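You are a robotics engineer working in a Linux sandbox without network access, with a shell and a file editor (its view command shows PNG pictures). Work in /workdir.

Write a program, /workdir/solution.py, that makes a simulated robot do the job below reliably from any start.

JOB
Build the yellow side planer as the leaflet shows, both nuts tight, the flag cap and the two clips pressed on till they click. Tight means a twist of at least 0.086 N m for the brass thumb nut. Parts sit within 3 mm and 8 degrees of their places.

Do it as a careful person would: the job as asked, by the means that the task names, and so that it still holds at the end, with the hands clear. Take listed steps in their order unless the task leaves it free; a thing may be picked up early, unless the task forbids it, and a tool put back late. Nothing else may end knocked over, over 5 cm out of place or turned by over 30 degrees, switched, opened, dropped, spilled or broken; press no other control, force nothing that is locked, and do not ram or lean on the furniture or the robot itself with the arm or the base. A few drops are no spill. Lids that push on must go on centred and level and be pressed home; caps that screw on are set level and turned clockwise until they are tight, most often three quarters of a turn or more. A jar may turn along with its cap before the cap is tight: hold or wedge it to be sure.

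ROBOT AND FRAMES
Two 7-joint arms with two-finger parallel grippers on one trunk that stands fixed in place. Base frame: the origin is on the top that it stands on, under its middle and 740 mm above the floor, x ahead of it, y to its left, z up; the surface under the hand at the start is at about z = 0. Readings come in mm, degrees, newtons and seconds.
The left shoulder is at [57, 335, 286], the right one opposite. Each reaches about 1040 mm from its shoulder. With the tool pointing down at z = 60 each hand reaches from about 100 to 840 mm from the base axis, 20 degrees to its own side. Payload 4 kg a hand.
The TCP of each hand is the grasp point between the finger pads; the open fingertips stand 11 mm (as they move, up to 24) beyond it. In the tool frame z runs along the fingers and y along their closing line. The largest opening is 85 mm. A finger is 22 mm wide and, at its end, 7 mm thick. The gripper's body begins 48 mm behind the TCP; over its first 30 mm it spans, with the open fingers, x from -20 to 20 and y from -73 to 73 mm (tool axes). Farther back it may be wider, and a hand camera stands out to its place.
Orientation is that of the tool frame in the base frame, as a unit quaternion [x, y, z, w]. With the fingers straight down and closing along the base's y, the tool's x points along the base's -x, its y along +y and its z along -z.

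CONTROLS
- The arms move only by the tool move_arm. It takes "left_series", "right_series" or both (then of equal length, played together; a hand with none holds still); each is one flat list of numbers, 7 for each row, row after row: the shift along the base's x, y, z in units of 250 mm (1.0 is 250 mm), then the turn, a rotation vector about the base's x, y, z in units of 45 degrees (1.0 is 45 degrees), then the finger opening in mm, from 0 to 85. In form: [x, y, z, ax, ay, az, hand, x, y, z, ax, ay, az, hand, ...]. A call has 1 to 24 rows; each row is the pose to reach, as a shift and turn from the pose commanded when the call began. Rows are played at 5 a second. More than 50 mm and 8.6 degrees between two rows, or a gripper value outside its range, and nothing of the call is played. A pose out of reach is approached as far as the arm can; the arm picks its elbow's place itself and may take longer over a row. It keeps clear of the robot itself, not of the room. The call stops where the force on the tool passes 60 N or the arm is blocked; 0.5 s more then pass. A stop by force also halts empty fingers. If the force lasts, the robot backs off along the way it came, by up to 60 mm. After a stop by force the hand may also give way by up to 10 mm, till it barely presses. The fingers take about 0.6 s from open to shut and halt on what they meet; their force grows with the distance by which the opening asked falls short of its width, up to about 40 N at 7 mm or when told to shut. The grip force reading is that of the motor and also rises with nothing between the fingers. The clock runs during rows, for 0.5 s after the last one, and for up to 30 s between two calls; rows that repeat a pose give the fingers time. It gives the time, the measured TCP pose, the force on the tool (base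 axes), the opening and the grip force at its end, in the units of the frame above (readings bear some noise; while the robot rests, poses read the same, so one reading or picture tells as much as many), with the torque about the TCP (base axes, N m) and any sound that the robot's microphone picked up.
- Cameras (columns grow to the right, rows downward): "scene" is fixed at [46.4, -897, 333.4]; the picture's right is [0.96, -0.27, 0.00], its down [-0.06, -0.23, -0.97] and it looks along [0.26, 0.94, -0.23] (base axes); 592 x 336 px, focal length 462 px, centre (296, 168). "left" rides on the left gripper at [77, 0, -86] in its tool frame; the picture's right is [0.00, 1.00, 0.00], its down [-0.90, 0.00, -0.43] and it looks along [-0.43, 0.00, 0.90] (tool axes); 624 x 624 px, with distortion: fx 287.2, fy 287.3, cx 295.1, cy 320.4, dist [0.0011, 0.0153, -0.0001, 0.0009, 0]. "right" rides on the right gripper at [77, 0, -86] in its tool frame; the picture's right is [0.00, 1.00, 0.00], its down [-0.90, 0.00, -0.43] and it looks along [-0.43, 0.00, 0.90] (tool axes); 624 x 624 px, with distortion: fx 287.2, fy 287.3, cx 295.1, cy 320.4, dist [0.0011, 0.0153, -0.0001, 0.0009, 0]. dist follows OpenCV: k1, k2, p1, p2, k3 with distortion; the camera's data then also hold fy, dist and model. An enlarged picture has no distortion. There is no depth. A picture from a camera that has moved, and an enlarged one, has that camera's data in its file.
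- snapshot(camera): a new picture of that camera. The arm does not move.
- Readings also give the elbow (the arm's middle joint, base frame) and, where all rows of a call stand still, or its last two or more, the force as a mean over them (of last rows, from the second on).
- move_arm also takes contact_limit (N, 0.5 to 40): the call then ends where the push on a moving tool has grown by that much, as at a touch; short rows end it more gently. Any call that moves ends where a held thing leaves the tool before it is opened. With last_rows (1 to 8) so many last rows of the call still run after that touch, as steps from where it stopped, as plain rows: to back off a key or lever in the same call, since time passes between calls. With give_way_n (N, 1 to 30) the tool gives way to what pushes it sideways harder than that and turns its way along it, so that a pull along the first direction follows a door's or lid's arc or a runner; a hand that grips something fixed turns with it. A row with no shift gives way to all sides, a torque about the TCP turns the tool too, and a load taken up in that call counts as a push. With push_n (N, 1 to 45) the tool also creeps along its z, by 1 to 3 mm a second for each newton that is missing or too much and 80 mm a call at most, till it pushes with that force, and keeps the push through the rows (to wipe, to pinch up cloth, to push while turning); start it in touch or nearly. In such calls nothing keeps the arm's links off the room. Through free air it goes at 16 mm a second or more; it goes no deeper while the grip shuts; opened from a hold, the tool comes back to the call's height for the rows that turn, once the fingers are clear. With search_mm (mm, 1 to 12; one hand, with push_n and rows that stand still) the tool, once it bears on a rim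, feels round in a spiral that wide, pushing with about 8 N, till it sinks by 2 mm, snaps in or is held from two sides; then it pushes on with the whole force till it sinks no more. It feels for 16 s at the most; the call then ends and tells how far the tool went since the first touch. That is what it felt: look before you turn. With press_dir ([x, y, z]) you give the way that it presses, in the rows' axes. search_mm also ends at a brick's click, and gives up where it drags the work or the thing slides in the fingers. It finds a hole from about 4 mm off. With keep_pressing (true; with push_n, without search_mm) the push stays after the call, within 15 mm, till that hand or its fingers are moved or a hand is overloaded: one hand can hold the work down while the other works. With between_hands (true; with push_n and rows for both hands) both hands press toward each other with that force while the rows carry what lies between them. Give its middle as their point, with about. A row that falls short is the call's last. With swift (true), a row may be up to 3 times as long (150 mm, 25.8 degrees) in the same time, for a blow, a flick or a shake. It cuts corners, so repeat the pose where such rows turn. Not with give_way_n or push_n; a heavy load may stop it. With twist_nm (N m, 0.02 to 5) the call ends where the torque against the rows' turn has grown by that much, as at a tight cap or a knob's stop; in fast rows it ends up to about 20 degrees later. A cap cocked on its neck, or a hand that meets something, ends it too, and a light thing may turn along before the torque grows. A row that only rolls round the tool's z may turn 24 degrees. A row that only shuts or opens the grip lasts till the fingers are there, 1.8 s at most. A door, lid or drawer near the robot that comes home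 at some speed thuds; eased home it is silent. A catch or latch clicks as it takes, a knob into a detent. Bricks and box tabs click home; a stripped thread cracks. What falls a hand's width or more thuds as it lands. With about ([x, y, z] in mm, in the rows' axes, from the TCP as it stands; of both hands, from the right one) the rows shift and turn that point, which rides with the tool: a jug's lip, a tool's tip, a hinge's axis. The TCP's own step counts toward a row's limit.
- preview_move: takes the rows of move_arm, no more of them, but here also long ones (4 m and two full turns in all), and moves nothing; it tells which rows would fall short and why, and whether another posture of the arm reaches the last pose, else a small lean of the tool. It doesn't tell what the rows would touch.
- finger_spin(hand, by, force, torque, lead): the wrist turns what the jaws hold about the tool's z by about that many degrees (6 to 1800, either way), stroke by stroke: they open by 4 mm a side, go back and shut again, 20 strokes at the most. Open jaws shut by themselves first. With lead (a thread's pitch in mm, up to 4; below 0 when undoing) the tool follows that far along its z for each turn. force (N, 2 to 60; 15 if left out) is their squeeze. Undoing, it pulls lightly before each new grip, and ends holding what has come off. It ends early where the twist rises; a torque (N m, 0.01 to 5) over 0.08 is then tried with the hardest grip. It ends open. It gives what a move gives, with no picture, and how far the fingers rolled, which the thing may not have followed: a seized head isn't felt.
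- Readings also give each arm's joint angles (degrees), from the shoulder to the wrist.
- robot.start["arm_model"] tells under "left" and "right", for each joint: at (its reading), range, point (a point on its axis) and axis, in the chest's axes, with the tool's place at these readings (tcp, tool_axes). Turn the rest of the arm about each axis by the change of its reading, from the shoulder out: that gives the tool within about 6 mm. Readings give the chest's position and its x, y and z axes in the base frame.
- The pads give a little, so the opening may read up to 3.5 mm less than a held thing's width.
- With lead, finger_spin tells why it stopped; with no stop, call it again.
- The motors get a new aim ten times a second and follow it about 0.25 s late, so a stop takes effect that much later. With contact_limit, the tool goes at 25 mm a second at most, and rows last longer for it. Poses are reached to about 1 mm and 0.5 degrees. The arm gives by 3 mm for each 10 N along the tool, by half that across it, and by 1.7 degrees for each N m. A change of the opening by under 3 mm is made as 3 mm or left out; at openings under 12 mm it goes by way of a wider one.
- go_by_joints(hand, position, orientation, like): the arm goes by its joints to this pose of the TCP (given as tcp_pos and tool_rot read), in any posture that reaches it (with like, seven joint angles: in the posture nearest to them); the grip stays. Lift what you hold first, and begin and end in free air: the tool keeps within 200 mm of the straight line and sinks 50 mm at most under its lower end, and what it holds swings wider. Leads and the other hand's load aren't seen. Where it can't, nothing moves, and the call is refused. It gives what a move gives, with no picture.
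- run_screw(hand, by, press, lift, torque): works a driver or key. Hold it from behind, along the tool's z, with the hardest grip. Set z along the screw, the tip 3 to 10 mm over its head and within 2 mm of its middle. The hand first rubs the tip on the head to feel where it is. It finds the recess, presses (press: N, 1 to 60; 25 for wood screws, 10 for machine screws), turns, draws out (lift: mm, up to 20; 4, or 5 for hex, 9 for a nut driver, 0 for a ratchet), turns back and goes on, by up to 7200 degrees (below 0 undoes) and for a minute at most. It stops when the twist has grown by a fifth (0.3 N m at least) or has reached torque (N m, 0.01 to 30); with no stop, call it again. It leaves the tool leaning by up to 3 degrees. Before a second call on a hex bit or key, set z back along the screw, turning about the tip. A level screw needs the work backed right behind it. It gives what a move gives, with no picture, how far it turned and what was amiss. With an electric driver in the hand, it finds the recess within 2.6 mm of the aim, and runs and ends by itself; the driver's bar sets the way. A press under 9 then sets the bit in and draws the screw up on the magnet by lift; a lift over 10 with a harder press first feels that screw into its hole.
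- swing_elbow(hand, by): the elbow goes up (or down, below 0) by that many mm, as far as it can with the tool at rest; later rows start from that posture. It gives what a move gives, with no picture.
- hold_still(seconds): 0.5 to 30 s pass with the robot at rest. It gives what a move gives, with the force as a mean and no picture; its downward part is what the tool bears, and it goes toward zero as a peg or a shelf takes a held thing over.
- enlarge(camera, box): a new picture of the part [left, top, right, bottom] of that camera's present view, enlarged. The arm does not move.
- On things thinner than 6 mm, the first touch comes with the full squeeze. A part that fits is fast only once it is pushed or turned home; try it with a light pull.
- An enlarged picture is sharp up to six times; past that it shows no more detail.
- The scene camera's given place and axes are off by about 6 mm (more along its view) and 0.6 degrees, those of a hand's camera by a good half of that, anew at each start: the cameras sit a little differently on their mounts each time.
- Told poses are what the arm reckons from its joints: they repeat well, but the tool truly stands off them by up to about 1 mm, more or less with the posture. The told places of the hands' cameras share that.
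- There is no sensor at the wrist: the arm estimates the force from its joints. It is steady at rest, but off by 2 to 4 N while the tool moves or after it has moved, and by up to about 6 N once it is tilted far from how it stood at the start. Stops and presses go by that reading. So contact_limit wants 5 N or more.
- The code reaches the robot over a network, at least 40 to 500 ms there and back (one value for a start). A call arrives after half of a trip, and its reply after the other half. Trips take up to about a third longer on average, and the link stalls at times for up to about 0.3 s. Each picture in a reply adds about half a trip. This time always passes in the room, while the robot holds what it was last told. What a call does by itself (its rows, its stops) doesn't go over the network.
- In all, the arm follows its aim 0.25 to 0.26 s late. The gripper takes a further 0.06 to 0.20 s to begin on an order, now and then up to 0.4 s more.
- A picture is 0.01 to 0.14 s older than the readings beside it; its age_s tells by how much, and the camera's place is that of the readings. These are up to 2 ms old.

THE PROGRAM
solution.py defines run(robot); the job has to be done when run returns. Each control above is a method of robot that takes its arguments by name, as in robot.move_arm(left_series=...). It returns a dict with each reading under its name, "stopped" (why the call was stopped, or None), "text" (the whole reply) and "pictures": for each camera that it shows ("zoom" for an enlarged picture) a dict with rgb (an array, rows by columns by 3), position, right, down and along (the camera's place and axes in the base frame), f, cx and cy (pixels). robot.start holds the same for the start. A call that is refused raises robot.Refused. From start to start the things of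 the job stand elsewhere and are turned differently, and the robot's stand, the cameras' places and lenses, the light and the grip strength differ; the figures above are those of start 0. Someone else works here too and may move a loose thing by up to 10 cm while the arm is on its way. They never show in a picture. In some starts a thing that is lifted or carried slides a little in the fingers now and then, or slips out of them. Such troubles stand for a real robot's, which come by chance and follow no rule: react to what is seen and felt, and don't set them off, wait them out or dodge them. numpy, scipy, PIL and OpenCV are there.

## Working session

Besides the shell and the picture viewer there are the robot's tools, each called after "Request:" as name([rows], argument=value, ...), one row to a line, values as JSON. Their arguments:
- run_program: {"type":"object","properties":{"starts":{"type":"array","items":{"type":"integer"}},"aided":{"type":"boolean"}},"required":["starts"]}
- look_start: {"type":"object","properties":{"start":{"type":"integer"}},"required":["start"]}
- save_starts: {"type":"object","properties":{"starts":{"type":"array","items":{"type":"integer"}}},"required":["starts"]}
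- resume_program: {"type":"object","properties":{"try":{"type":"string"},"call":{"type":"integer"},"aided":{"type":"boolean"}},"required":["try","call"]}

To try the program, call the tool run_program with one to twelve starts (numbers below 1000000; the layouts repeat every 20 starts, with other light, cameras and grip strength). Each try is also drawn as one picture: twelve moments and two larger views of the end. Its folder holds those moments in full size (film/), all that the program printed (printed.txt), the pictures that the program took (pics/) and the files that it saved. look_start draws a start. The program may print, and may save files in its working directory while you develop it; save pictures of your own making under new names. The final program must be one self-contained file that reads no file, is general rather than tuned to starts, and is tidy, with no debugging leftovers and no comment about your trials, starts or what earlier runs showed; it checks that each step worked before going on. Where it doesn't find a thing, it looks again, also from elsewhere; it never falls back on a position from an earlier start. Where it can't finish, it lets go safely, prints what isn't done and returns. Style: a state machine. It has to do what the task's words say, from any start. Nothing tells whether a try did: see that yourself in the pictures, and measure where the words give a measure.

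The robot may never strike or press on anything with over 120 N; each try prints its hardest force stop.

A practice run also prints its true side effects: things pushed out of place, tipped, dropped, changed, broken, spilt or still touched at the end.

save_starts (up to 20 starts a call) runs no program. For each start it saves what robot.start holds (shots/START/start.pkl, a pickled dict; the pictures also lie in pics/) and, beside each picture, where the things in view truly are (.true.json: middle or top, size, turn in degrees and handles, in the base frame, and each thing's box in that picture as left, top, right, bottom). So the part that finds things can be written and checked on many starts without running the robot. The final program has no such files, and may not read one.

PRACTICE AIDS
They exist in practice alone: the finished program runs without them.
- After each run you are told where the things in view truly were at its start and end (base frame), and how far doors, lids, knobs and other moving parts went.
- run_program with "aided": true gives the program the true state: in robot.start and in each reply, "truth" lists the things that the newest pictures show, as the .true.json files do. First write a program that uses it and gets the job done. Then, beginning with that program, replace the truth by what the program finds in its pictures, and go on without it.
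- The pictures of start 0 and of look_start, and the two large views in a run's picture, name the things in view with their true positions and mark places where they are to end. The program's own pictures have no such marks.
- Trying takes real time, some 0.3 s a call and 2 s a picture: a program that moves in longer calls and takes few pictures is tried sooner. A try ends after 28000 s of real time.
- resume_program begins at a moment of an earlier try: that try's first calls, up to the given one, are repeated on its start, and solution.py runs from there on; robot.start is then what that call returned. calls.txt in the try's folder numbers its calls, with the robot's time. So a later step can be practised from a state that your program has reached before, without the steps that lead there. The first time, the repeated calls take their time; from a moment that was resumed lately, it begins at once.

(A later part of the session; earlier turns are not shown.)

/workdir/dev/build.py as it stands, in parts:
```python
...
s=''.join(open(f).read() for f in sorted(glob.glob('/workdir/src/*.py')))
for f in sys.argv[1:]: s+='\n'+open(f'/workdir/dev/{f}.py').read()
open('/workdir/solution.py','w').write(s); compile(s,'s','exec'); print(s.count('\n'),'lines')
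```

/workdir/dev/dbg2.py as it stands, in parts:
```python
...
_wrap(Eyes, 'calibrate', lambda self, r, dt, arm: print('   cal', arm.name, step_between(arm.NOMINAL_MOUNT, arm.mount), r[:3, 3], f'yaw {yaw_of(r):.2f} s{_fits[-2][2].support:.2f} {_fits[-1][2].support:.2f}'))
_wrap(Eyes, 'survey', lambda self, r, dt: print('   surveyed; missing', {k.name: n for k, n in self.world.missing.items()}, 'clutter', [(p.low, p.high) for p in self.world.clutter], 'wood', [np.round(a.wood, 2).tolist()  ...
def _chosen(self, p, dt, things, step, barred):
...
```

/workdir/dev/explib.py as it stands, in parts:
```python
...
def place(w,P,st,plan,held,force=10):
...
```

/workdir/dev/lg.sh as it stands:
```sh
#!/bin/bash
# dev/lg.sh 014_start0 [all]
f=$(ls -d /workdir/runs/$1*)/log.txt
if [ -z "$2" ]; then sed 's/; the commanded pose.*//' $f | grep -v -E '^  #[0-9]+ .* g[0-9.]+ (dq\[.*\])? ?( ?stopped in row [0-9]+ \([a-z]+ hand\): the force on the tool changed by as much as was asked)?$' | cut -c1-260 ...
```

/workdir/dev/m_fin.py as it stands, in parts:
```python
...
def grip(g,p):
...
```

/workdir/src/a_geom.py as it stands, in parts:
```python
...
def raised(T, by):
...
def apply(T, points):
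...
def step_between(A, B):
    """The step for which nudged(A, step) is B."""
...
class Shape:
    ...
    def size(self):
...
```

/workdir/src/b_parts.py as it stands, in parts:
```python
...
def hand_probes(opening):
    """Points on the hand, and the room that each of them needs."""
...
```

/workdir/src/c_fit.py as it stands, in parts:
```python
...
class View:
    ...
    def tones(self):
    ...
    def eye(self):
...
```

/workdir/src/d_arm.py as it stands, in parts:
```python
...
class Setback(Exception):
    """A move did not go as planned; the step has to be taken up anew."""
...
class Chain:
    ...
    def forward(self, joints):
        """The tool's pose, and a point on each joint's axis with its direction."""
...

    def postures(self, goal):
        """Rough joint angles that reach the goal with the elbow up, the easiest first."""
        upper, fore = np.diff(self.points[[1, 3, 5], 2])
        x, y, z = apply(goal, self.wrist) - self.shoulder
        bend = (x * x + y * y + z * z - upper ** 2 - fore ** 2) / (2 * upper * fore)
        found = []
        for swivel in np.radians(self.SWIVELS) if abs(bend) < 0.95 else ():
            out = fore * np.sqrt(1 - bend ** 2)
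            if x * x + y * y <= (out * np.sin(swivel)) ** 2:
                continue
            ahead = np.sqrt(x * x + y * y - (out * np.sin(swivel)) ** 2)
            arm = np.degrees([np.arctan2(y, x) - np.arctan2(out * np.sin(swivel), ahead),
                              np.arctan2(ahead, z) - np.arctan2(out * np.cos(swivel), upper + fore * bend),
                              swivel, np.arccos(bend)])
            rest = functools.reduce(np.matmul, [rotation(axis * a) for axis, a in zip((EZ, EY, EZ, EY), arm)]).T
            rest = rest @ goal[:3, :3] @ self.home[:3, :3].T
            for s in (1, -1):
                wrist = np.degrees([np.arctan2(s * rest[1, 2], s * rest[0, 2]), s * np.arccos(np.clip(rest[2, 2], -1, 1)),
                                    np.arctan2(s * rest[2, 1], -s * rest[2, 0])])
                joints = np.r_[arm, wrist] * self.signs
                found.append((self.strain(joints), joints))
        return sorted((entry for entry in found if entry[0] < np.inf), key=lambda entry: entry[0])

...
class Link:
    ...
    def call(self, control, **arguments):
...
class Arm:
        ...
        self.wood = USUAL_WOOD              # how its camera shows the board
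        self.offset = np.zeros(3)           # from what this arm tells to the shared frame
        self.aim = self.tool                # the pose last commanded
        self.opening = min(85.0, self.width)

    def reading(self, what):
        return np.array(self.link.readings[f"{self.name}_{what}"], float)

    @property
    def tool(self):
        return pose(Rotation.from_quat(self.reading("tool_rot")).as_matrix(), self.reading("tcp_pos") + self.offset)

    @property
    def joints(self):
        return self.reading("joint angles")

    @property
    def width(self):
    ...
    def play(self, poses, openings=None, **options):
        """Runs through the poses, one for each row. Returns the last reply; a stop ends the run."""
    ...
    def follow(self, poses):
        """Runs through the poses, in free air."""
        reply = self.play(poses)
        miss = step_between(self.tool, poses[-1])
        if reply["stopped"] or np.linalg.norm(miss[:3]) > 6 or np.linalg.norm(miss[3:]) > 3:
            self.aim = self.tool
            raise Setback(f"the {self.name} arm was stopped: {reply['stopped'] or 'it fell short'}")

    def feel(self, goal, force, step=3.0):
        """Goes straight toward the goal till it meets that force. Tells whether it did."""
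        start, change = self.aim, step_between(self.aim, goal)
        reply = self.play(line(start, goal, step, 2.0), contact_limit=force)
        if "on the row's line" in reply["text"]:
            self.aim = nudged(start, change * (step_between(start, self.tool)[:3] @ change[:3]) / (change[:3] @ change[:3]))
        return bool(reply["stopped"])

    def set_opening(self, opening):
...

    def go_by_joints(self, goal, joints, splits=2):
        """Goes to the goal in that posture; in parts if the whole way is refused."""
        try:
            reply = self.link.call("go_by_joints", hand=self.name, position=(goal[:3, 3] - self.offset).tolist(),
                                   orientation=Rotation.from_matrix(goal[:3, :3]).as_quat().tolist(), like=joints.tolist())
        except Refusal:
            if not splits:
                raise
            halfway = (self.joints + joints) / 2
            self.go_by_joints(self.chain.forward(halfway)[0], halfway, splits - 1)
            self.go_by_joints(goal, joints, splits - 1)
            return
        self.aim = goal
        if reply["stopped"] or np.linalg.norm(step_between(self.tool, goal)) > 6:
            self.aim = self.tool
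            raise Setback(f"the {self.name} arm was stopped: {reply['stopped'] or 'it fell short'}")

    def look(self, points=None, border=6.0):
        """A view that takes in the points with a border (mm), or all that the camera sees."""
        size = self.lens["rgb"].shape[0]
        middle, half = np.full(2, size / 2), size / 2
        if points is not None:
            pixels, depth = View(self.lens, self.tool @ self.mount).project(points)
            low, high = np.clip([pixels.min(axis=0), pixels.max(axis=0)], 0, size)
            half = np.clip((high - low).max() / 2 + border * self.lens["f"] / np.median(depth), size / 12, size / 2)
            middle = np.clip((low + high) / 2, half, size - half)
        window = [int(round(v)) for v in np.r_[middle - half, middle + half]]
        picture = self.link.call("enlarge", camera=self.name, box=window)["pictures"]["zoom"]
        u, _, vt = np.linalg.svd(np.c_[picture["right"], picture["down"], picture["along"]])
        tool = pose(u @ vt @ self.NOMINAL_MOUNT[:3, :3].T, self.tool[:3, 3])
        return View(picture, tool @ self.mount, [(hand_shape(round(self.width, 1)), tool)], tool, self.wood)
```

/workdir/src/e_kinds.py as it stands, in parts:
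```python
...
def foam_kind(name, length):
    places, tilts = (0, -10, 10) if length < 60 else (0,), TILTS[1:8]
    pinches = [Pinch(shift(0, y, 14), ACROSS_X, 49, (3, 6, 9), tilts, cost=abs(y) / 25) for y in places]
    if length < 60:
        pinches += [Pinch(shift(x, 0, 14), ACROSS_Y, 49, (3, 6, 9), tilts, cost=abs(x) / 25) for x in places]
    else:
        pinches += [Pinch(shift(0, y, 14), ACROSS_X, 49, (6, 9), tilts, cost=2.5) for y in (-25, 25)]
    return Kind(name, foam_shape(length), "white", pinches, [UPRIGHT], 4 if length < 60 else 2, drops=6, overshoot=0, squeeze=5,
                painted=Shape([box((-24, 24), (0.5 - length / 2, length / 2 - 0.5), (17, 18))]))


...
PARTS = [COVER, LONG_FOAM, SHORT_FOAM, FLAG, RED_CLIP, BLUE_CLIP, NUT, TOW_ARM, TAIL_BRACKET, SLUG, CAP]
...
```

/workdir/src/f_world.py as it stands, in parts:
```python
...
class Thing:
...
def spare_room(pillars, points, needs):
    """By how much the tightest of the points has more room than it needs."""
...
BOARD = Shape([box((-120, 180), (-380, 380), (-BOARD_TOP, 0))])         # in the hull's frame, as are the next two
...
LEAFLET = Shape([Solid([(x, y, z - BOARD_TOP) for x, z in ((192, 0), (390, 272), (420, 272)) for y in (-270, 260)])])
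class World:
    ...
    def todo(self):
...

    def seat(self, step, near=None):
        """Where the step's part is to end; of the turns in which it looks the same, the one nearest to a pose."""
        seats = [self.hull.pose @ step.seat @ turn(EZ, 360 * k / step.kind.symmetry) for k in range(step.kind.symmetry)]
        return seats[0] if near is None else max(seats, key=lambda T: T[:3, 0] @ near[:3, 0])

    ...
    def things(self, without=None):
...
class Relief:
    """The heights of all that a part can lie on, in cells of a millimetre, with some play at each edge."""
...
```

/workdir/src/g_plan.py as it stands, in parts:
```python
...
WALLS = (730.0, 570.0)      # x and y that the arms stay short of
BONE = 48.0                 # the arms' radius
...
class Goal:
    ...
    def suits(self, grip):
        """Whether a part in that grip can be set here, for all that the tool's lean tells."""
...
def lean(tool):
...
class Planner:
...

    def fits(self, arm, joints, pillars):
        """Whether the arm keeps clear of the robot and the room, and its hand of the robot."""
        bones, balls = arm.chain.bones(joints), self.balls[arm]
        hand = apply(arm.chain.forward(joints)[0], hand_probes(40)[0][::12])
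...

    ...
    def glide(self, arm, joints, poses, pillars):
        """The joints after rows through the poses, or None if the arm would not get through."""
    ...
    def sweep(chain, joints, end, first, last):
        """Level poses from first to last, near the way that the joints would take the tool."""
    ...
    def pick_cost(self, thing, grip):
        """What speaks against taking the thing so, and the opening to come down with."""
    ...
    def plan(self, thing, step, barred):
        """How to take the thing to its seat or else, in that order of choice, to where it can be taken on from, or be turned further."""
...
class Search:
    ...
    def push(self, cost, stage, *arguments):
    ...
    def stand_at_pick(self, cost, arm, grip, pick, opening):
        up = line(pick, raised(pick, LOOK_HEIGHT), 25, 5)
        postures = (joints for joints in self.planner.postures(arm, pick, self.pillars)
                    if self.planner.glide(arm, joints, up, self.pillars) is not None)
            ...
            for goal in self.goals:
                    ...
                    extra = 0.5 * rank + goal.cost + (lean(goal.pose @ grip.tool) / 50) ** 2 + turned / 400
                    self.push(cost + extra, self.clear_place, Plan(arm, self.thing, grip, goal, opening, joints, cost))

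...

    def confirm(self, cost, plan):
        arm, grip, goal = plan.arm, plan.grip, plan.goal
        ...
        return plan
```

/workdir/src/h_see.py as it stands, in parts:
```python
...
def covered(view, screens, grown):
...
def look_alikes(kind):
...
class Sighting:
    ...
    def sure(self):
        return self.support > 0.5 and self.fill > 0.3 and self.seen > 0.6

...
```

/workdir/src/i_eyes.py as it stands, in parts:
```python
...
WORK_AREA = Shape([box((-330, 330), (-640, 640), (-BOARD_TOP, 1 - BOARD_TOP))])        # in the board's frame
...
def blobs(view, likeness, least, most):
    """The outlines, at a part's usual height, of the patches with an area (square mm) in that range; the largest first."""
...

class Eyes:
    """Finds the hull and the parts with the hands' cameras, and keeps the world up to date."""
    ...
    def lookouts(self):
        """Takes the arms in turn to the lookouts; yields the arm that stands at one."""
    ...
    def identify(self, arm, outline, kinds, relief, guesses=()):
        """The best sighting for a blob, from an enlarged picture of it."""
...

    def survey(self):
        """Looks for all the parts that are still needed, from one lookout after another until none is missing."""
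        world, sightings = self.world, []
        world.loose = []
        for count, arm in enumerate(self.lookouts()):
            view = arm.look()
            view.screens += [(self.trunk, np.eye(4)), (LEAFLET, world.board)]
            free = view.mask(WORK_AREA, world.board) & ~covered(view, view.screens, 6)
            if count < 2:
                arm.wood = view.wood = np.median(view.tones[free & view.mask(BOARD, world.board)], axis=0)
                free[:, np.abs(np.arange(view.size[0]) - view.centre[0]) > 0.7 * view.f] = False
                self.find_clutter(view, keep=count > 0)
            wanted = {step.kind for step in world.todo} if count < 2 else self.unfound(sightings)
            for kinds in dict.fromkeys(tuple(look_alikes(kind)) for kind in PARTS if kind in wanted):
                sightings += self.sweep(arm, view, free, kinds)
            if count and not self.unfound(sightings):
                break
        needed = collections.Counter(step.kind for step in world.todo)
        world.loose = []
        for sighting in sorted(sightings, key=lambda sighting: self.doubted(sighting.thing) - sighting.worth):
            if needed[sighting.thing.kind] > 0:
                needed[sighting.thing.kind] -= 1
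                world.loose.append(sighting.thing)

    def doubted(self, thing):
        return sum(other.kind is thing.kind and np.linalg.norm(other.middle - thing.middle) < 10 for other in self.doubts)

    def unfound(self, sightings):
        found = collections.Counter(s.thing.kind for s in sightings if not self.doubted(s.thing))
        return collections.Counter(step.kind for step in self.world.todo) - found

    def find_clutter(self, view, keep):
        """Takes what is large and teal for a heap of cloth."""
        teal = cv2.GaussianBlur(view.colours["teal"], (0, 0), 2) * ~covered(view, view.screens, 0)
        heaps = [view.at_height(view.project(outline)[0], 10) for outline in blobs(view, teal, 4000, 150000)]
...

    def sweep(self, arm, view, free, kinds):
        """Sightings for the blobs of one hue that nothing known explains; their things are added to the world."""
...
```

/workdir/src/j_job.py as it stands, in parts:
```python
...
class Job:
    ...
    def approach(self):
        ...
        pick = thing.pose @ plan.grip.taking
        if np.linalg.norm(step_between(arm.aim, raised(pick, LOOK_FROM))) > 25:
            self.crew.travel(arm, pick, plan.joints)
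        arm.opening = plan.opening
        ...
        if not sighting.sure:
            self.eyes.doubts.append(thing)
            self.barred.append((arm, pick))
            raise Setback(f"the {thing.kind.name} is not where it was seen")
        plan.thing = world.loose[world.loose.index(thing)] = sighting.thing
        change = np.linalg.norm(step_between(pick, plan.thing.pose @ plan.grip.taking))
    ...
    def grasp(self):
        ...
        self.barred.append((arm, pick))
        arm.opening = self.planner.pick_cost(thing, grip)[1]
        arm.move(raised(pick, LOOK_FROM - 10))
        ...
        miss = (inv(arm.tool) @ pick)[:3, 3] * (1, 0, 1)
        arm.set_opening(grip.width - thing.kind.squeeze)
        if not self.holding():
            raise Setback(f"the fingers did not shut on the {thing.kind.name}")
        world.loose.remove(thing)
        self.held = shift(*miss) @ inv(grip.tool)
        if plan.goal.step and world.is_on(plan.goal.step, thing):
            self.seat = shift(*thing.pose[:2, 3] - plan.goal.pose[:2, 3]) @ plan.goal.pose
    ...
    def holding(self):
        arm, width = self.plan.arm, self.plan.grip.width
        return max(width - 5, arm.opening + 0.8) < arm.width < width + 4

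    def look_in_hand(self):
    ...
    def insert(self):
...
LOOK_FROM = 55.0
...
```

```bash
cd /workdir && grep -v "^  #" runs/016*/log.txt | cut -c1-440
```

```text
right 80 0 PREVIEW right hand would fall short: row 15, 16, 17, 18, 19, 20, 21, 22, 23, 24 (row 15: the arm would meet the other arm; short by 3.0 mm and 0.0 degrees; no clear posture reaches the last pose from here)
   mine: last row ok 13
   by joints row 14
right 80 90 PREVIEW right hand would fall short: row 18, 19, 20, 21, 22, 23, 24 (row 18: the arm would meet the robot's body; short by 10.0 mm and 0.0 degrees; no clear posture reaches the last pose from here)
   mine: last row ok 16
   by joints row 17
right 80 180 PREVIEW right hand would fall short: row 18, 19, 20, 21, 22, 23, 24 (row 18: the arm would meet the robot's body; short by 9.0 mm and 0.0 degrees; no clear posture reaches the last pose from here)
   mine: last row ok 16
   by joints row 17
right 80 -90 PREVIEW right hand would fall short: row 17, 18, 19, 20, 21, 22, 23, 24 (row 17: the arm would meet the other arm; short by 14.0 mm and 0.0 degrees; no clear posture reaches the last pose from here)
   mine: last row ok 16
   by joints row 16
right 80 -45 PREVIEW right hand would fall short: row 15, 16, 17, 18, 19, 20, 21, 22, 23, 24 (row 15: the arm would meet the robot's body; short by 16.0 mm and 0.0 degrees; no clear posture reaches the last pose from here)
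   mine: last row ok 13
   by joints row 13
right 150 0 PREVIEW right hand would fall short: row 15, 16, 17, 18, 19, 20, 21, 22, 23, 24 (row 15: the arm would meet the other arm; short by 10.0 mm and 0.0 degrees; no clear posture reaches the last pose from here)
   mine: last row ok 13
   by joints row 14
right 150 90 PREVIEW right hand would fall short: row 18, 19, 20, 21, 22, 23, 24 (row 18: the arm would meet the other arm; short by 16.0 mm and 0.0 degrees; no clear posture reaches the last pose from here)
   mine: last row ok 16
   by joints row 16
right 150 180 PREVIEW right hand would fall short: row 17, 18, 19, 20, 21, 22, 23, 24 (row 17: the arm would meet the other arm; short by 5.0 mm and 0.0 degrees; no clear posture reaches the last pose from here)
   mine: last row ok 16
   by joints row 16
right 150 -90 PREVIEW right hand would fall short: row 16, 17, 18, 19, 20, 21, 22, 23, 24 (row 16: the arm would meet the other arm; short by 4.0 mm and 0.0 degrees; no clear posture reaches the last pose from here)
   mine: last row ok 15
   by joints row 15
right 150 -45 PREVIEW right hand would fall short: row 14, 15, 16, 17, 18, 19, 20, 21, 22, 23, 24 (row 14: the arm would meet the other arm; short by 7.0 mm and 0.0 degrees; no clear posture reaches the last pose from here)
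   mine: last row ok 12
   by joints row 13
right 215 0 PREVIEW right hand would fall short: row 16, 17, 18, 19, 20, 21, 22, 23, 24 (row 16: the arm would meet the other arm; short by 9.0 mm and 0.0 degrees; no clear posture reaches the last pose from here)
   mine: last row ok 15
   by joints row 15
right 215 90 PREVIEW right hand would fall short: row 17, 18, 19, 20, 21, 22, 23, 24 (row 17: the arm would meet the other arm; short by 13.0 mm and 0.0 degrees; no clear posture reaches the last pose from here)
   mine: last row ok 15
   by joints row 16
right 215 180 PREVIEW right hand would fall short: row 17, 18, 19, 20, 21, 22, 23, 24 (row 17: the arm would meet the other arm; short by 8.0 mm and 0.0 degrees; no clear posture reaches the last pose from here)
   mine: last row ok 16
   by joints row 16
right 215 -90 PREVIEW right hand would fall short: row 17, 18, 19, 20, 21, 22, 23, 24 (row 17: the arm would meet the other arm; short by 13.0 mm and 0.0 degrees; no clear posture reaches the last pose from here)
   mine: last row ok 15
   by joints row 16
right 215 -45 PREVIEW right hand would fall short: row 14, 15, 16, 17, 18, 19, 20, 21, 22, 23, 24 (row 14: the arm would meet the other arm; short by 6.0 mm and 0.0 degrees; no clear posture reaches the last pose from here)
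   mine: last row ok 12
   by joints row 13
left 80 0 PREVIEW left hand would fall short: row 15, 16, 17, 18, 19, 20, 21, 22, 23, 24 (row 15: the arm would meet the other arm; short by 4.0 mm and 0.0 degrees; no clear posture reaches the last pose from here)
   mine: last row ok 15
   by joints row 14
left 80 90 PREVIEW left hand would fall short: row 18, 19, 20, 21, 22, 23, 24 (row 18: the arm would meet the other arm; short by 11.0 mm and 0.0 degrees; no clear posture reaches the last pose from here)
   mine: last row ok 16
   by joints row 17
left 80 -90 PREVIEW left hand would fall short: row 17, 18, 19, 20, 21, 22, 23, 24 (row 17: the arm would meet the other arm; short by 16.0 mm and 0.0 degrees; no clear posture reaches the last pose from here)
   mine: last row ok 14
   by joints row 15
left 150 0 PREVIEW left hand would fall short: row 15, 16, 17, 18, 19, 20, 21, 22, 23, 24 (row 15: the arm would meet the other arm; short by 12.0 mm and 0.0 degrees; no clear posture reaches the last pose from here)
   mine: last row ok 14
   by joints row 14
left 150 90 PREVIEW left hand would fall short: row 18, 19, 20, 21, 22, 23, 24 (row 18: the arm would meet the other arm; short by 16.0 mm and 0.0 degrees; no clear posture reaches the last pose from here)
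   mine: last row ok 15
   by joints row 16
left 150 -90 PREVIEW left hand would fall short: row 16, 17, 18, 19, 20, 21, 22, 23, 24 (row 16: the arm would meet the other arm; short by 11.0 mm and 0.0 degrees; no clear posture reaches the last pose from here)
   mine: last row ok 14
   by joints row 15
left 215 0 PREVIEW left hand would fall short: row 16, 17, 18, 19, 20, 21, 22, 23, 24 (row 16: the arm would meet the other arm; short by 5.0 mm and 0.0 degrees; no clear posture reaches the last pose from here)
   mine: last row ok 14
   by joints row 15
left 215 90 PREVIEW left hand would fall short: row 17, 18, 19, 20, 21, 22, 23, 24 (row 17: the arm would meet the other arm; short by 12.0 mm and 0.0 degrees; no clear posture reaches the last pose from here)
   mine: last row ok 15
   by joints row 16
left 215 -90 PREVIEW left hand would fall short: row 17, 18, 19, 20, 21, 22, 23, 24 (row 17: the arm would meet the other arm; short by 12.0 mm and 0.0 degrees; no clear posture reaches the last pose from here)
   mine: last row ok 15
   by joints row 16
```

```bash
cd /workdir && cat > dev/ed.py <<'E'
def sub(f,a,b):
    f='/workdir/'+f;s=open(f).read(); assert s.count(a)==1,(f,a,s.count(a)); open(f,'w').write(s.replace(a,b))
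def between(f,a,b,new):
    """replace from the start of a up to (not including) b"""
    f='/workdir/'+f;s=open(f).read(); assert s.count(a)==1,(f,a,s.count(a)); i=s.index(a);j=s.index(b,i+len(a)) if b else len(s); open(f,'w').write(s[:i]+new+s[j:])
E
python3 - <<'E'
import sys;sys.path.insert(0,'/workdir/dev')
from ed import *
between('src/d_arm.py','    def go_by_joints(self, goal, joints, splits=2):','    def look(','''    def go_by_joints(self, goal, joints):
        """Goes to the goal in that posture. Where that is refused it goes by halves, and may end close by."""
        share = 1.0
        for _ in range(14):
            between = self.joints + share * (joints - self.joints)
            tool = goal if share == 1 else self.chain.forward(between)[0]
            try:
                reply = self.link.call("go_by_joints", hand=self.name, position=(tool[:3, 3] - self.offset).tolist(),
                                       orientation=Rotation.from_matrix(tool[:3, :3]).as_quat().tolist(), like=between.tolist())
            except Refusal:
                if np.abs(joints - self.joints).max() < 12:
                    return
                share /= 2
                continue
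            self.arrived(tool, reply)
            if share == 1:
                return
            share = 1.0
        raise Setback(f"the {self.name} arm finds no way")

    def arrived(self, goal, reply):
        miss = step_between(self.tool, goal)
        if reply["stopped"] or np.linalg.norm(miss[:3]) > 6 or np.linalg.norm(miss[3:]) > 3:
            self.aim = self.tool
            raise Setback(f"the {self.name} arm was stopped: {reply['stopped'] or 'it fell short'}")
        self.aim = goal

''')
between('src/d_arm.py','''        reply = self.play(poses)
        miss''','    def feel(','''        self.arrived(poses[-1], self.play(poses))

''')
between('src/g_plan.py','    def fits(self','    def postures(','''    def leeway(self, arm, joints):
        """By how much the arm and its hand keep farther from the robot and the walls than they have to."""
        bones, balls = arm.chain.bones(joints), self.balls[arm]
        hand = apply(arm.chain.forward(joints)[0], hand_probes(40)[0][::12])
        with_upper_arm = np.r_[balls, np.c_[bones[:5], np.full(5, BONE)]]
        return min((cdist(bones[3:], balls[:, :3]) - balls[:, 3]).min() - BONE - 10,
                   (cdist(hand, with_upper_arm[:, :3]) - with_upper_arm[:, 3]).min() - 10,
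                   (WALLS - bones[:, :2]).min() - BONE, (WALLS - hand[:, :2]).min())

    def fits(self, arm, joints, pillars):
        """Whether the arm keeps clear of the robot and the room."""
        bones = arm.chain.bones(joints)[3:]
        return self.leeway(arm, joints) > 0 and spare_room(pillars, bones, np.full(len(bones), BONE + 10)) >= 0

''')
between('src/g_plan.py','''        postures = (joints for joints in self.planner.postures(arm, pick''','''                    self.push(cost + extra, self.clear_place''','''        ways = ((joints, self.planner.glide(arm, joints, up, self.pillars)) for joints in self.planner.postures(arm, pick, self.pillars))
        for rank, (joints, risen) in enumerate(itertools.islice((way for way in ways if way[1] is not None), 2)):
            tight = max(0.0, 20 - min(self.planner.leeway(arm, joints), self.planner.leeway(arm, risen))) / 8
            for goal in self.goals:
                if goal.suits(grip):
                    turned = np.linalg.norm(step_between(self.thing.pose, goal.pose)[3:])
                    extra = 0.5 * rank + tight + goal.cost + (lean(goal.pose @ grip.tool) / 50) ** 2 + turned / 400
''')
sub('src/h_see.py','return self.support > 0.5 and self.fill > 0.3 and self.seen > 0.6','return self.support > 0.5 and self.fill > 0.3 and self.seen > 0.6 and self.worth > 1.25')
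between('src/i_eyes.py','    def survey(self):','    def find_clutter(','''    def survey(self):
        """Looks for all the parts that are still needed, from one lookout after another until none is missing."""
        world, worths = self.world, {}
        remembered = [thing for thing in world.loose if not self.doubted(thing)]
        world.loose = []
        for count, arm in enumerate(self.lookouts()):
            view = arm.look()
            view.screens += [(self.trunk, np.eye(4)), (LEAFLET, world.board)]
            free = view.mask(WORK_AREA, world.board) & ~covered(view, view.screens, 6)
            if count < 2:
                arm.wood = view.wood = np.median(view.tones[free & view.mask(BOARD, world.board)], axis=0)
                self.find_clutter(view, keep=count > 0)
                free[:, np.abs(np.arange(view.size[0]) - view.centre[0]) > 0.7 * view.f] = False
                world.loose += [thing for thing in remembered if thing not in world.loose and shows(view, free, thing)]
            for kinds in dict.fromkeys(tuple(look_alikes(kind)) for kind in PARTS):
                worths.update(self.sweep(arm, view, free, kinds, thorough=count >= 2))
            if count and not self.unfound():
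                break
        needed = collections.Counter(step.kind for step in world.todo)
        found, world.loose = world.loose, []
        for thing in sorted(found, key=lambda thing: self.doubted(thing) - worths.get(thing, 2.0)):
            if needed[thing.kind] > 0:
                needed[thing.kind] -= 1
                world.loose.append(thing)

    def doubted(self, thing):
        return sum(other.kind is thing.kind and np.linalg.norm(other.middle - thing.middle) < 10 for other in self.doubts)

    def unfound(self):
        """How many parts of each kind are still needed and not known to lie anywhere."""
        found = collections.Counter(thing.kind for thing in self.world.loose if not self.doubted(thing))
        return collections.Counter(step.kind for step in self.world.todo) - found

''')
between('src/i_eyes.py','    def sweep(self','    def confirm(','''    def sweep(self, arm, view, free, kinds, thorough):
        """Adds to the world what lies in the blobs of one hue that nothing known explains. Returns the things with their worths."""
        world, colour, worths, passed = self.world, kinds[0].colour, {}, []
        sizes = [kind.painted.size for kind in kinds]
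        guesses = [Thing(step.kind, raised(world.seat(step), by)) for step in world.todo
                   if step.kind is world.todo[0].kind for by in (0, step.kind.engages / 2)]
        see_through = colour != "yellow" and (thorough or colour != "brass")        # shade on yellow looks like brass
        while len(passed) < 6 and any(kind in self.unfound() for kind in kinds):
            known = [(t.kind.shape, t.pose) for t in world.things() if not (see_through and t.kind.colour == "yellow")]
            likeness = view.likeness(colour) * (free & ~covered(view, known, 2.5))
            fresh = [outline for outline in blobs(view, likeness, 0.1 * min(sizes) ** 2, 2.5 * max(sizes) ** 2)
                     if all(np.linalg.norm(outline.mean(axis=0) - point) > 6 for point in passed)]
            if not fresh:
                break
            sighting = self.identify(arm, fresh[0], kinds, Relief(world), guesses)
            if sighting.sure and not any(np.linalg.norm(t.middle - sighting.thing.middle) < 6 for t in world.loose):
                worths[sighting.thing] = sighting.worth
                world.loose.append(sighting.thing)
            else:
                passed.append(fresh[0].mean(axis=0))
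        return worths

''')
sub('src/i_eyes.py','''class Eyes:''','''def shows(view, free, thing):
    """Whether a wide view shows the thing's hue all over its place."""
    mask = view.mask(thing.kind.painted, thing.pose)
    return mask.any() and free[mask].all() and view.likeness(thing.kind.colour)[mask].mean() > 0.6


class Eyes:''')
between('src/f_world.py','''    @property
    def missing''','    def seat(','')
sub('src/j_job.py','''        arm, width = self.plan.arm, self.plan.grip.width
        return max(width - 5, arm.opening + 0.8) < arm.width < width + 4
''','''        arm, width = self.plan.arm, self.plan.grip.width
        return 0.72 * width < arm.width < width + 4 and arm.reading("finger_force") > 0.9
''')
sub('src/j_job.py','''        arm.set_opening(grip.width - thing.kind.squeeze)
        if not self.holding():
            raise Setback(f"the fingers did not shut on the {thing.kind.name}")
''','''        arm.set_opening(grip.width - thing.kind.squeeze)
        if not self.holding():
            arm.set_opening(opening)
            self.eyes.doubts.append(thing)
            raise Setback(f"the fingers did not shut on the {thing.kind.name}")
''')
sub('src/j_job.py','arm.opening = self.planner.pick_cost(thing, grip)[1]','arm.opening = opening = self.planner.pick_cost(thing, grip)[1]')
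sub('src/j_job.py','''        if np.linalg.norm(step_between(arm.aim, raised(pick, LOOK_FROM))) > 25:
''','''        self.barred.append((arm, pick))
        if np.linalg.norm(step_between(arm.aim, raised(pick, LOOK_FROM))) > 25:
''')
sub('src/j_job.py','''            self.eyes.doubts.append(thing)
            self.barred.append((arm, pick))
            raise Setback(f"the {thing.kind.name} is not where it was seen")
''','''            self.eyes.doubts.append(thing)
            raise Setback(f"the {thing.kind.name} is not where it was seen")
        self.barred.pop()
''')
sub('src/e_kinds.py','squeeze=5,','squeeze=6,')
sub('dev/dbg2.py',"self.world.missing.items()}, 'clutter', [(p.low, p.high) for p in self.world.clutter], 'wood', [np.round(a.wood, 2).tolist() for a in self.arms]))","self.unfound().items()}, 'clutter', len(self.world.clutter)))")
E
python3 dev/build.py debug dbg2
```

```text
2216 lines
```

Request:
run_program(starts=[0,21,24])

```text
start 0: the program ran to its end; ended at 1872 s after 481 calls; force stops 0; side effects: none; picture: runs/017_start0/film.png
truly, at the start (base frame, mm): ballast slug middle [190.0, 150.0, 9.0], turned -174.0 degrees; ballast slug middle [196.0, 221.0, 9.0], turned 10.0 degrees; ballast slug middle [282.0, 214.0, 27.0], turned 62.0 degrees; short foam float middle [335.0, 300.0, 27.0], turned -90.0 degrees; long foam float middle [335.0, 180.0, 27.0], turned -90.0 degrees; planer cover middle [448.0, 211.0, 33.0], turned 89.0 degrees; tow arm middle [472.0, -8.0, 48.0], turned -37.0 degrees; tail bracket middle [494.0, -303.0, 34.0], turned 35.0 degrees; strike flag middle [377.0, -294.0, 31.0], turned -180.0 degrees; red release clip middle [214.0, -39.0, 25.0], turned 115.0 degrees; blue release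 clip middle [284.0, -398.0, 25.0], turned 159.0 degrees; brass thumb nut middle [413.0, -118.0, 25.0], turned -86.0 degrees; brass thumb nut middle [212.0, -125.0, 25.0], turned 117.0 degrees; flag cap middle [152.0, -14.0, 6.0], turned 167.0 degrees; planer hull middle [330.0, -40.0, 39.0], turned -90.0 degrees; planer leaflet middle [638.0, -43.0, 133.0], turned -90.0 degrees
truly, at the end (base frame, mm): ballast slug middle [300.0, -30.0, 31.0], turned -168.0 degrees; ballast slug middle [300.0, -79.0, 31.0], turned 5.0 degrees; ballast slug middle [300.0, -129.0, 31.0], turned 62.0 degrees; short foam float middle [335.0, 300.0, 27.0], turned -90.0 degrees; long foam float middle [335.0, 180.0, 27.0], turned -90.0 degrees; planer cover middle [448.0, 211.0, 33.0], turned 89.0 degrees; tow arm middle [472.0, -8.0, 48.0], turned -37.0 degrees; tail bracket middle [494.0, -303.0, 34.0], turned 35.0 degrees; strike flag middle [377.0, -294.0, 31.0], turned -180.0 degrees; red release clip middle [214.0, -39.0, 25.0], turned 115.0 degrees; blue release clip middle [284.0, -398.0, 25.0], turned 159.0 degrees; brass thumb nut middle [413.0, -118.0, 25.0], turned -86.0 degrees; brass thumb nut middle [212.0, -125.0, 25.0], turned 117.0 degrees; flag cap middle [152.0, -14.0, 6.0], turned 167.0 degrees
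CHOOSE: no slug is to be seen
CHOOSE: no slug is to be seen
CHOOSE: no slug is to be seen
CHOOSE: no slug is to be seen
CHOOSE: no slug is to be seen
CHOOSE: no slug is to be seen
CHOOSE: no slug is to be seen
APPROACH: the slug is not where it was seen
CHOOSE: no slug is to be seen
CHOOSE: no slug is to be seen
CHOOSE: no slug is to be seen
Not done: slug, long foam float, short foam float, cover, tow arm, tail bracket, thumb nut, thumb nut, flag, flag cap, red clip, blue clip
calls 481 pics 244 real 1802s cpu 261s

start 21: the program ran to its end; ended at 2026 s after 562 calls; force stops 0; side effects: none; picture: runs/017_start21/film.png
truly, at the start (base frame, mm): ballast slug middle [319.0, 222.0, 27.0], turned -146.0 degrees; ballast slug middle [382.0, 238.0, 27.0], turned 179.0 degrees; ballast slug middle [272.0, 219.0, 27.0], turned -54.0 degrees; ballast slug middle [387.0, 270.0, 27.0], turned 113.0 degrees; short foam float middle [335.0, 350.0, 27.0], turned -90.0 degrees; long foam float middle [167.0, 275.0, 9.0], turned -108.0 degrees; planer cover middle [455.0, 255.0, 33.0], turned -90.0 degrees; tow arm middle [465.0, -63.0, 48.0], turned 58.0 degrees; tail bracket middle [509.0, -350.0, 34.0], turned 93.0 degrees; strike flag middle [377.0, -244.0, 31.0], turned -180.0 degrees; red release clip middle [198.0, -248.0, 18.0], turned -97.0 degrees; blue release clip middle [167.0, -292.0, 7.0], turned -87.0 degrees; brass thumb nut middle [415.0, 44.0, 25.0], turned 72.0 degrees; brass thumb nut middle [195.0, -57.0, 7.0], turned -10.0 degrees; flag cap middle [200.0, -132.0, 6.0], turned -107.0 degrees; planer leaflet middle [627.0, 0.0, 133.0], turned -89.0 degrees
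truly, at the end (base frame, mm): ballast slug middle [300.0, 21.0, 31.0], turned -146.0 degrees; ballast slug middle [299.0, -80.0, 31.0], turned 174.0 degrees; ballast slug middle [300.0, 70.0, 31.0], turned -53.0 degrees; ballast slug middle [299.0, -30.0, 31.0], turned 112.0 degrees; short foam float middle [335.0, 350.0, 27.0], turned -90.0 degrees; long foam float middle [344.0, -21.0, 36.0], turned 90.0 degrees; planer cover middle [455.0, 255.0, 33.0], turned -90.0 degrees; tow arm middle [465.0, -63.0, 48.0], turned 58.0 degrees; tail bracket middle [509.0, -350.0, 34.0], turned 93.0 degrees; strike flag middle [377.0, -244.0, 31.0], turned -180.0 degrees; red release clip middle [198.0, -248.0, 18.0], turned -97.0 degrees; blue release clip middle [167.0, -292.0, 7.0], turned -87.0 degrees; brass thumb nut middle [415.0, 44.0, 25.0], turned 72.0 degrees; brass thumb nut middle [195.0, -57.0, 7.0], turned -10.0 degrees; flag cap middle [200.0, -132.0, 6.0], turned -107.0 degrees
RELEASE: the long foam float is not on its seat
CHOOSE: no long foam float is to be seen
CHOOSE: no long foam float is to be seen
== NO PLAN long foam float 31s
CHOOSE: the long foam float lies where no hand can take it
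== NO PLAN long foam float 30s
CHOOSE: the long foam float lies where no hand can take it
CHOOSE: no long foam float is to be seen
CHOOSE: no long foam float is to be seen
CHOOSE: no long foam float is to be seen
CHOOSE: no long foam float is to be seen
== NO PLAN long foam float 32s
CHOOSE: the long foam float lies where no hand can take it
CHOOSE: no long foam float is to be seen
Not done: long foam float, short foam float, cover, tow arm, tail bracket, thumb nut, thumb nut, flag, flag cap, red clip, blue clip
calls 562 pics 272 real 1980s cpu 295s

start 24: the program ran to its end; ended at 682 s after 478 calls; force stops 0; side effects: none; picture: runs/017_start24/film.png
truly, at the start (base frame, mm): ballast slug middle [273.0, 238.0, 27.0], turned 59.0 degrees; ballast slug middle [211.0, 276.0, 27.0], turned -62.0 degrees; short foam float middle [335.0, 300.0, 27.0], turned -90.0 degrees; long foam float middle [335.0, 180.0, 27.0], turned -90.0 degrees; planer cover middle [455.0, 205.0, 33.0], turned -90.0 degrees; tow arm middle [321.0, -199.0, 48.0], turned -4.0 degrees; tail bracket middle [315.0, -346.0, 34.0], turned -60.0 degrees; strike flag middle [376.0, -294.0, 31.0], turned -180.0 degrees; red release clip middle [178.0, -275.0, 7.0], turned 137.0 degrees; blue release clip middle [192.0, -380.0, 16.0], turned -117.0 degrees; brass thumb nut middle [400.0, 11.0, 25.0], turned -171.0 degrees; brass thumb nut middle [224.0, -164.0, 25.0], turned -176.0 degrees; flag cap middle [245.0, -196.0, 24.0], turned -54.0 degrees; planer leaflet middle [638.0, -84.0, 133.0], turned -90.0 degrees; planer hull middle [330.0, -40.0, 39.0], turned -90.0 degrees; planer project board middle [360.0, -40.0, 14.0], turned -90.0 degrees
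truly, at the end (base frame, mm): ballast slug middle [299.0, -80.0, 31.0], turned 64.0 degrees; ballast slug middle [211.0, 276.0, 27.0], turned -62.0 degrees; ballast slug middle [296.0, -29.0, 36.0], turned -86.0 degrees; short foam float middle [335.0, 300.0, 27.0], turned -90.0 degrees; long foam float middle [335.0, 180.0, 27.0], turned -90.0 degrees; planer cover middle [455.0, 205.0, 33.0], turned -90.0 degrees; tow arm middle [321.0, -199.0, 48.0], turned -4.0 degrees; tail bracket middle [315.0, -346.0, 34.0], turned -60.0 degrees; strike flag middle [377.0, -294.0, 31.0], turned -180.0 degrees; red release clip middle [178.0, -275.0, 7.0], turned 137.0 degrees; blue release clip middle [182.0, -393.0, 8.0], turned -42.0 degrees; brass thumb nut middle [400.0, 11.0, 25.0], turned -171.0 degrees; brass thumb nut middle [224.0, -164.0, 25.0], turned -177.0 degrees; flag cap middle [245.0, -196.0, 24.0], turned -54.0 degrees
GRASP: the fingers did not shut on the slug
INSERT: the slug did not go on; it is taken anew
INSERT: the slug did not go on; it is taken anew
INSERT: the slug did not go on; it is taken anew
INSERT: the slug did not go on; it is taken anew
INSERT: the slug did not go on; it is taken anew
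INSERT: the slug did not go on; it is taken anew
Not done: slug, slug, long foam float, short foam float, cover, tow arm, tail bracket, thumb nut, thumb nut, flag, flag cap, red clip, blue clip
calls 478 pics 213 real 1077s cpu 89s
```

```bash
cd /workdir; dev/lg.sh 017_start0 | sed -n '6,34p' | cut -c1-150; echo; dev/lg.sh 017_start0 | grep -A22 -m1 "^CHOOSE: no" | cut -c1-150; echo; dev/lg.sh 017_start21 | grep -A16 -m1 "== long foam" | cut -c1-170; echo;  dev/lg.sh 017_start24 | grep -B24 -A26 -m1 "^GRASP:" | cut -c1-170
```

```text
   cal right [ 6.6  0.1 -6.7  0.2  0.1  0.2] [330.3 -39.9  20. ] yaw 0.05 s1.00 0.99
[SURVEY #13 t36]
   id#18 cover[448.2 209.9  33.3] up[0. 0. 1.] s0.96 f0.80 v1.00 w2.11 0.6s
   id#19 long foam [335.5 179.5  26.8] up[-0.  0.  1.] s0.99 f0.88 v1.00 w2.27 0.3s
   id#20 short foam[336.  298.9  27. ] up[-0. -0.  1.] s0.99 f0.86 v1.00 w2.22 0.5s
   id#21 red clip[213.6 -38.5  24.9] up[-1.  0. -0.] s0.94 f0.96 v1.00 w2.29 0.5s
   id#22 thumb nut[ 211.6 -124.2   24.3] up[-0.  0.  1.] s0.83 f0.95 v1.00 w2.16 0.4s
   id#23 thumb nut[ 412.2 -118.4   24.3] up[ 0. -0.  1.] s0.82 f0.94 v1.00 w2.14 0.3s
   id#24 tow arm[472.1  -8.7  47.3] up[ 0. -0.  1.] s0.97 f0.73 v1.00 w2.02 1.7s
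   id#25 slug[197.1 221.2   9. ] up[ 0. -0.  1.] s0.68 f0.84 v1.00 w1.62 1.6s
   id#26 slug[190.7 150.4   9. ] up[-0.  0.  1.] s0.82 f0.90 v1.00 w2.05 1.5s
   id#27 slug[164.1 206.4   9. ] up[ 0. -0.  1.] s0.76 f0.80 v1.00 w1.99 1.4s
   id#28 slug[282.9 213.8  27. ] up[-0. -0.  1.] s0.79 f0.74 v1.00 w1.96 1.5s
   id#29 flag cap[152.2 -13.2   6. ] up[ 0. -0.  1.] s0.88 f0.73 v1.00 w1.81 0.9s
   id#33 flag[ 376.7 -293.4   29.6] up[-0.  0.  1.] s0.91 f0.93 v0.78 w2.21 0.3s
   id#34 blue clip[ 283.7 -398.1   25.3] up[-1.  0. -0.] s0.93 f0.86 v1.00 w2.12 0.5s
   id#35 tail brack[ 493.9 -302.9   32.9] up[-0. -0.  1.] s0.89 f0.88 v1.00 w2.13 1.8s
   surveyed; missing {} clutter 1
[CHOOSE #35 t87]
== slug[190.7 150.4   9. ] up[-0.  0.  1.] r c0.2 lean 0/0 w15/27 g0.0   3s
[APPROACH #35 t87]
   confirm#38 flag cap[185.  150.8   6. ] up[-0. -0.  1.] s0.59 f0.88 v1.00 w1.68 d[-5.7  0.6  0.  -0.  -0.   5.4]
[CHOOSE #38 t109]
== slug[282.9 213.8  27. ] up[-0. -0.  1.] l c0.3 lean 10/10 w15/27 g0.0   2s
[APPROACH #38 t109]
   confirm#43 slug[281.7 213.9  27. ] up[-0. -0.  1.] s0.70 f0.62 v1.00 w1.70 d[-1.2  0.1  0.  -0.  -0.  -0. ]
[GRASP #43 t127]
   feel#45 free d[-0.  -0.1 -0.2  0.2 -0.1  0.1] F[-0.8  0.3 -0.7]
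[CARRY #47 t136]

CHOOSE: no slug is to be seen
[RECOVER #80 t195]
[SURVEY #80 t195]
   id#86 cover[448.2 209.9  33.3] up[0. 0. 1.] s0.97 f0.81 v1.00 w2.12 0.8s
   id#87 tow arm[472.1  -8.7  47.3] up[ 0. -0.  1.] s0.96 f0.68 v1.00 w1.90 1.7s
   id#88 slug[190.7 150.3   9. ] up[ 0. -0.  1.] s0.80 f0.83 v1.00 w1.95 1.4s
   id#89 slug[164.5 204.6  22.6] up[-0.1 -0.1  1. ] s0.49 f0.66 v1.00 w1.14 UNSURE 1.4s
   id#94 tail brack[ 494.3 -302.8   32.9] up[-0.  0.  1.] s0.89 f0.86 v1.00 w2.07 2.0s
   id#95 flag cap[203.1 -56.7  35.9] up[ 0.2  0.1 -1. ] s0.45 f0.25 v1.00 w0.78 UNSURE 2.3s
   id#99 slug[165.3 208.3  21.5] up[-0.3 -0.2  0.9] s0.62 f0.71 v0.99 w1.18 UNSURE 1.8s
   id#100 flag cap[207.7 -22.5  35.5] up[-0.9 -0.4 -0. ] s0.35 f0.56 v0.16 w0.82 UNSURE 2.2s
   id#104 flag cap[205.1 -58.2  34.4] up[ 0.1 -0.3 -1. ] s0.43 f0.17 v0.45 w0.64 UNSURE 2.8s
   id#108 slug[165.7 205.   21.1] up[-0.5  0.3  0.8] s0.73 f0.68 v0.12 w1.71 UNSURE 1.4s
   id#121 tail brack[748.5 440.8   6.7] up[-1.  -0.  -0.2] s0.36 f0.80 v0.99 w1.03 UNSURE 1.6s
   id#122 tow arm[-46.5 271.7   7.3] up[ 1.   0.  -0.1] s0.37 f0.75 v0.65 w0.97 UNSURE 1.7s
   id#126 tow arm[ -70.  -514.3   29.3] up[0. 0. 1.] s0.29 f0.96 v0.99 w1.25 UNSURE 2.1s
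   id#127 slug[ 735.3 -474.     7.4] up[-1.  0. -0.] s0.26 f0.69 v1.00 w0.78 UNSURE 2.3s
   surveyed; missing {'slug': 1} clutter 1
[CHOOSE #127 t385]
== slug[190.7 150.3   9. ] up[ 0. -0.  1.] r c0.2 lean 0/0 w15/27 g0.0   0s
[APPROACH #127 t385]
   confirm#130 slug[189.7 150.6   9. ] up[-0.  0.  1.] s0.75 f0.70 v1.00 w1.48 d[-1.   0.3  0.   0.   0.1 -0.4]
[GRASP #130 t398]

== long foam [167.2 274.4   8.9] up[-0. -0.  1.] r c4.7 lean 37/37 w49/54 g0.0   1s
[APPROACH #117 t235]
   confirm#132 long foam [167.2 274.8   8.6] up[-0. -0.  1.] s0.86 f0.78 v1.00 w2.03 d[ 0.1  0.4 -0.3  0.  -0.  -0. ]
[GRASP #132 t253]
   feel#134 free d[ 0.1 -0.  -0.2 -0.2  0.2  0.1] F[-1.1  0.5 -2.1]
[CARRY #136 t260]
   inhand#137 d[-2.7 -0.1  8.5  0.  12.3 -0.1] s0.59 n193 w43.2 0.3s
[INSERT #140 t273]
   base#141 d[ 0.2  0.9  0.2 -0.  -0.   0.1] s0.96/0.96 n141
   inhand#142 d[ -2.    0.2  11.   -0.  -12.    0.2] s0.86 n245 w43.2 0.3s
   feel#144 free d[ 0.2 -0.4 -0.4 -0.1 -0.   0.1] F[ 0.9  1.5 -1.4]
   inhand#145 d[ 0.   0.  -0.1 -0.  -0.  -0. ] s0.87 n245 w43.2 0.0s
[RELEASE #145 t277]
   seat#148 long foam  d[-0.   0.3  4.6  5.1 -0.   0. ] s0.75 n306
RELEASE: the long foam float is not on its seat
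[RECOVER #148 t279]
[SURVEY #148 t279]

   id#24 long foam [333.8 180.3  26.9] up[-0.  0.  1.] s0.99 f0.97 v1.00 w2.30 0.4s
   id#25 short foam[333.4 299.7  27. ] up[-0. -0.  1.] s0.99 f0.94 v1.00 w2.32 0.5s
   id#26 thumb nut[399.5  11.6  24.3] up[-0.  0.  1.] s0.86 f0.98 v1.00 w2.22 0.3s
   id#27 thumb nut[373.  -20.8  39.9] up[-1.  -0.1 -0. ] s0.41 f0.57 v1.00 w1.01 UNSURE 0.6s
   id#28 slug[210.1 276.1  27. ] up[ 0. -0.  1.] s0.75 f0.73 v1.00 w1.93 1.4s
   id#29 slug[151.2 216.9   9. ] up[ 0. -0.  1.] s0.70 f0.77 v1.00 w1.91 0.8s
   id#30 slug[167.3 150.    9. ] up[ 0. -0.  1.] s0.71 f0.68 v1.00 w1.78 0.9s
   id#31 slug[272.  238.2  27. ] up[-0. -0.  1.] s0.78 f0.71 v1.00 w1.94 0.9s
   id#35 flag[ 376.6 -293.5   29.7] up[-0.  0.  1.] s0.95 f0.88 v0.78 w2.18 0.3s
   id#36 red clip[ 178.7 -275.7    7.5] up[-1.  0. -0.] s0.90 f0.97 v1.00 w2.21 0.5s
   id#37 blue clip[ 193.2 -380.    15.6] up[-0.9 -0.3 -0.4] s0.93 f0.92 v1.00 w2.18 0.5s
   id#38 thumb nut[ 224.3 -164.2   24.3] up[-0. -0.  1.] s0.84 f0.75 v1.00 w1.89 0.5s
   id#39 tow arm[ 320.9 -198.7   47.2] up[ 0. -0.  1.] s0.89 f0.77 v1.00 w1.91 2.4s
   id#40 tail brack[ 316.  -346.    32.8] up[0. 0. 1.] s0.91 f0.91 v1.00 w2.13 1.7s
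   id#41 tail brack[ 195.4 -356.7   24.1] up[-0.8  0.6 -0. ] s0.41 f0.55 v1.00 w1.02 UNSURE 3.1s
   id#42 flag cap[ 369.2 -504.3    6. ] up[ 0. -0.  1.] s0.36 f0.38 v1.00 w0.84 UNSURE 1.2s
   id#43 flag cap[ 245.2 -196.4   24. ] up[ 0. -0.  1.] s0.77 f0.70 v1.00 w1.78 2.0s
   surveyed; missing {} clutter 1
[CHOOSE #43 t108]
== slug[167.3 150.    9. ] up[ 0. -0.  1.] r c0.1 lean 0/0 w15/27 g0.0   3s
[APPROACH #43 t108]
   confirm#46 slug[167.  150.5   9. ] up[ 0. -0.  1.] s0.72 f0.80 v1.00 w1.70 d[-0.3  0.5 -0.   0.  -0.1 -1.8]
[GRASP #46 t142]
   feel#48 free d[ 0.   0.1  0.   0.2  0.1 -0. ] F[-0.8 -1.1  1.7]
GRASP: the fingers did not shut on the slug
[RECOVER #50 t150]
[SURVEY #50 t150]
   id#55 cover[453.8 205.5  33.4] up[ 0. -0.  1.] s0.97 f0.80 v1.00 w2.10 0.7s
   id#56 thumb nut[372.9 -20.7  39.7] up[-1.  -0.1 -0.1] s0.48 f0.60 v1.00 w1.09 UNSURE 0.7s
   id#57 slug[ 84.3 185.    9. ] up[ 0. -0.  1.] s0.66 f0.69 v1.00 w1.80 1.0s
   id#58 slug[272.1 238.1  27. ] up[-0. -0.  1.] s0.76 f0.72 v1.00 w1.92 0.9s
   id#63 flag cap[ 244.8 -196.3   24. ] up[ 0. -0.  1.] s0.79 f0.70 v1.00 w1.73 2.1s
   surveyed; missing {} clutter 1
[CHOOSE #63 t190]
== slug[ 84.3 185.    9. ] up[ 0. -0.  1.] r c0.3 lean 0/0 w15/27 g0.0   3s
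[APPROACH #63 t190]
   confirm#66 slug[ 83.8 185.5   9. ] up[ 0. -0.  1.] s0.71 f0.71 v1.00 w1.89 d[-0.5  0.4  0.  -0.1  0.1  0.4]
[GRASP #66 t213]
   feel#68 free d[-0.1  0.  -0.2 -0.  -0.1 -0.1] F[ 0.  -1.4  0.3]
[CARRY #70 t220]
   inhand#71 d[ 0.2  0.1 -0.  -0.   1.   0. ] s0.90 n118 w14.9 0.0s
[INSERT #72 t225]
   base#73 d[-0.1  0.5 -0.1 -0.  -0.  -0. ] s0.99/0.99 n253
   inhand#74 d[ 0.1  0.  -0.   0.   0.4 -0. ] s0.94 n118 w14.9 0.1s
   feel#76 free d[-0.3  0.4  2.6 -0.  -0.3  0.1] F[-0.4 -1.1  6.8]
   inhand#77 d[ 0.2 -0.2  0.1 -0.2  0.2  0. ] s0.76 n117 w14.9 0.0s
[RELEASE #77 t228]
   seat#80 slug d[ 0.   0.1  0.9 -0.5 -0.1 -0. ] s0.94 n86
[CHOOSE #80 t231]
== slug[272.1 238.1  27. ] up[-0. -0.  1.] l c0.4 lean 10/10 w15/27 g0.0   2s
[APPROACH #80 t231]
```

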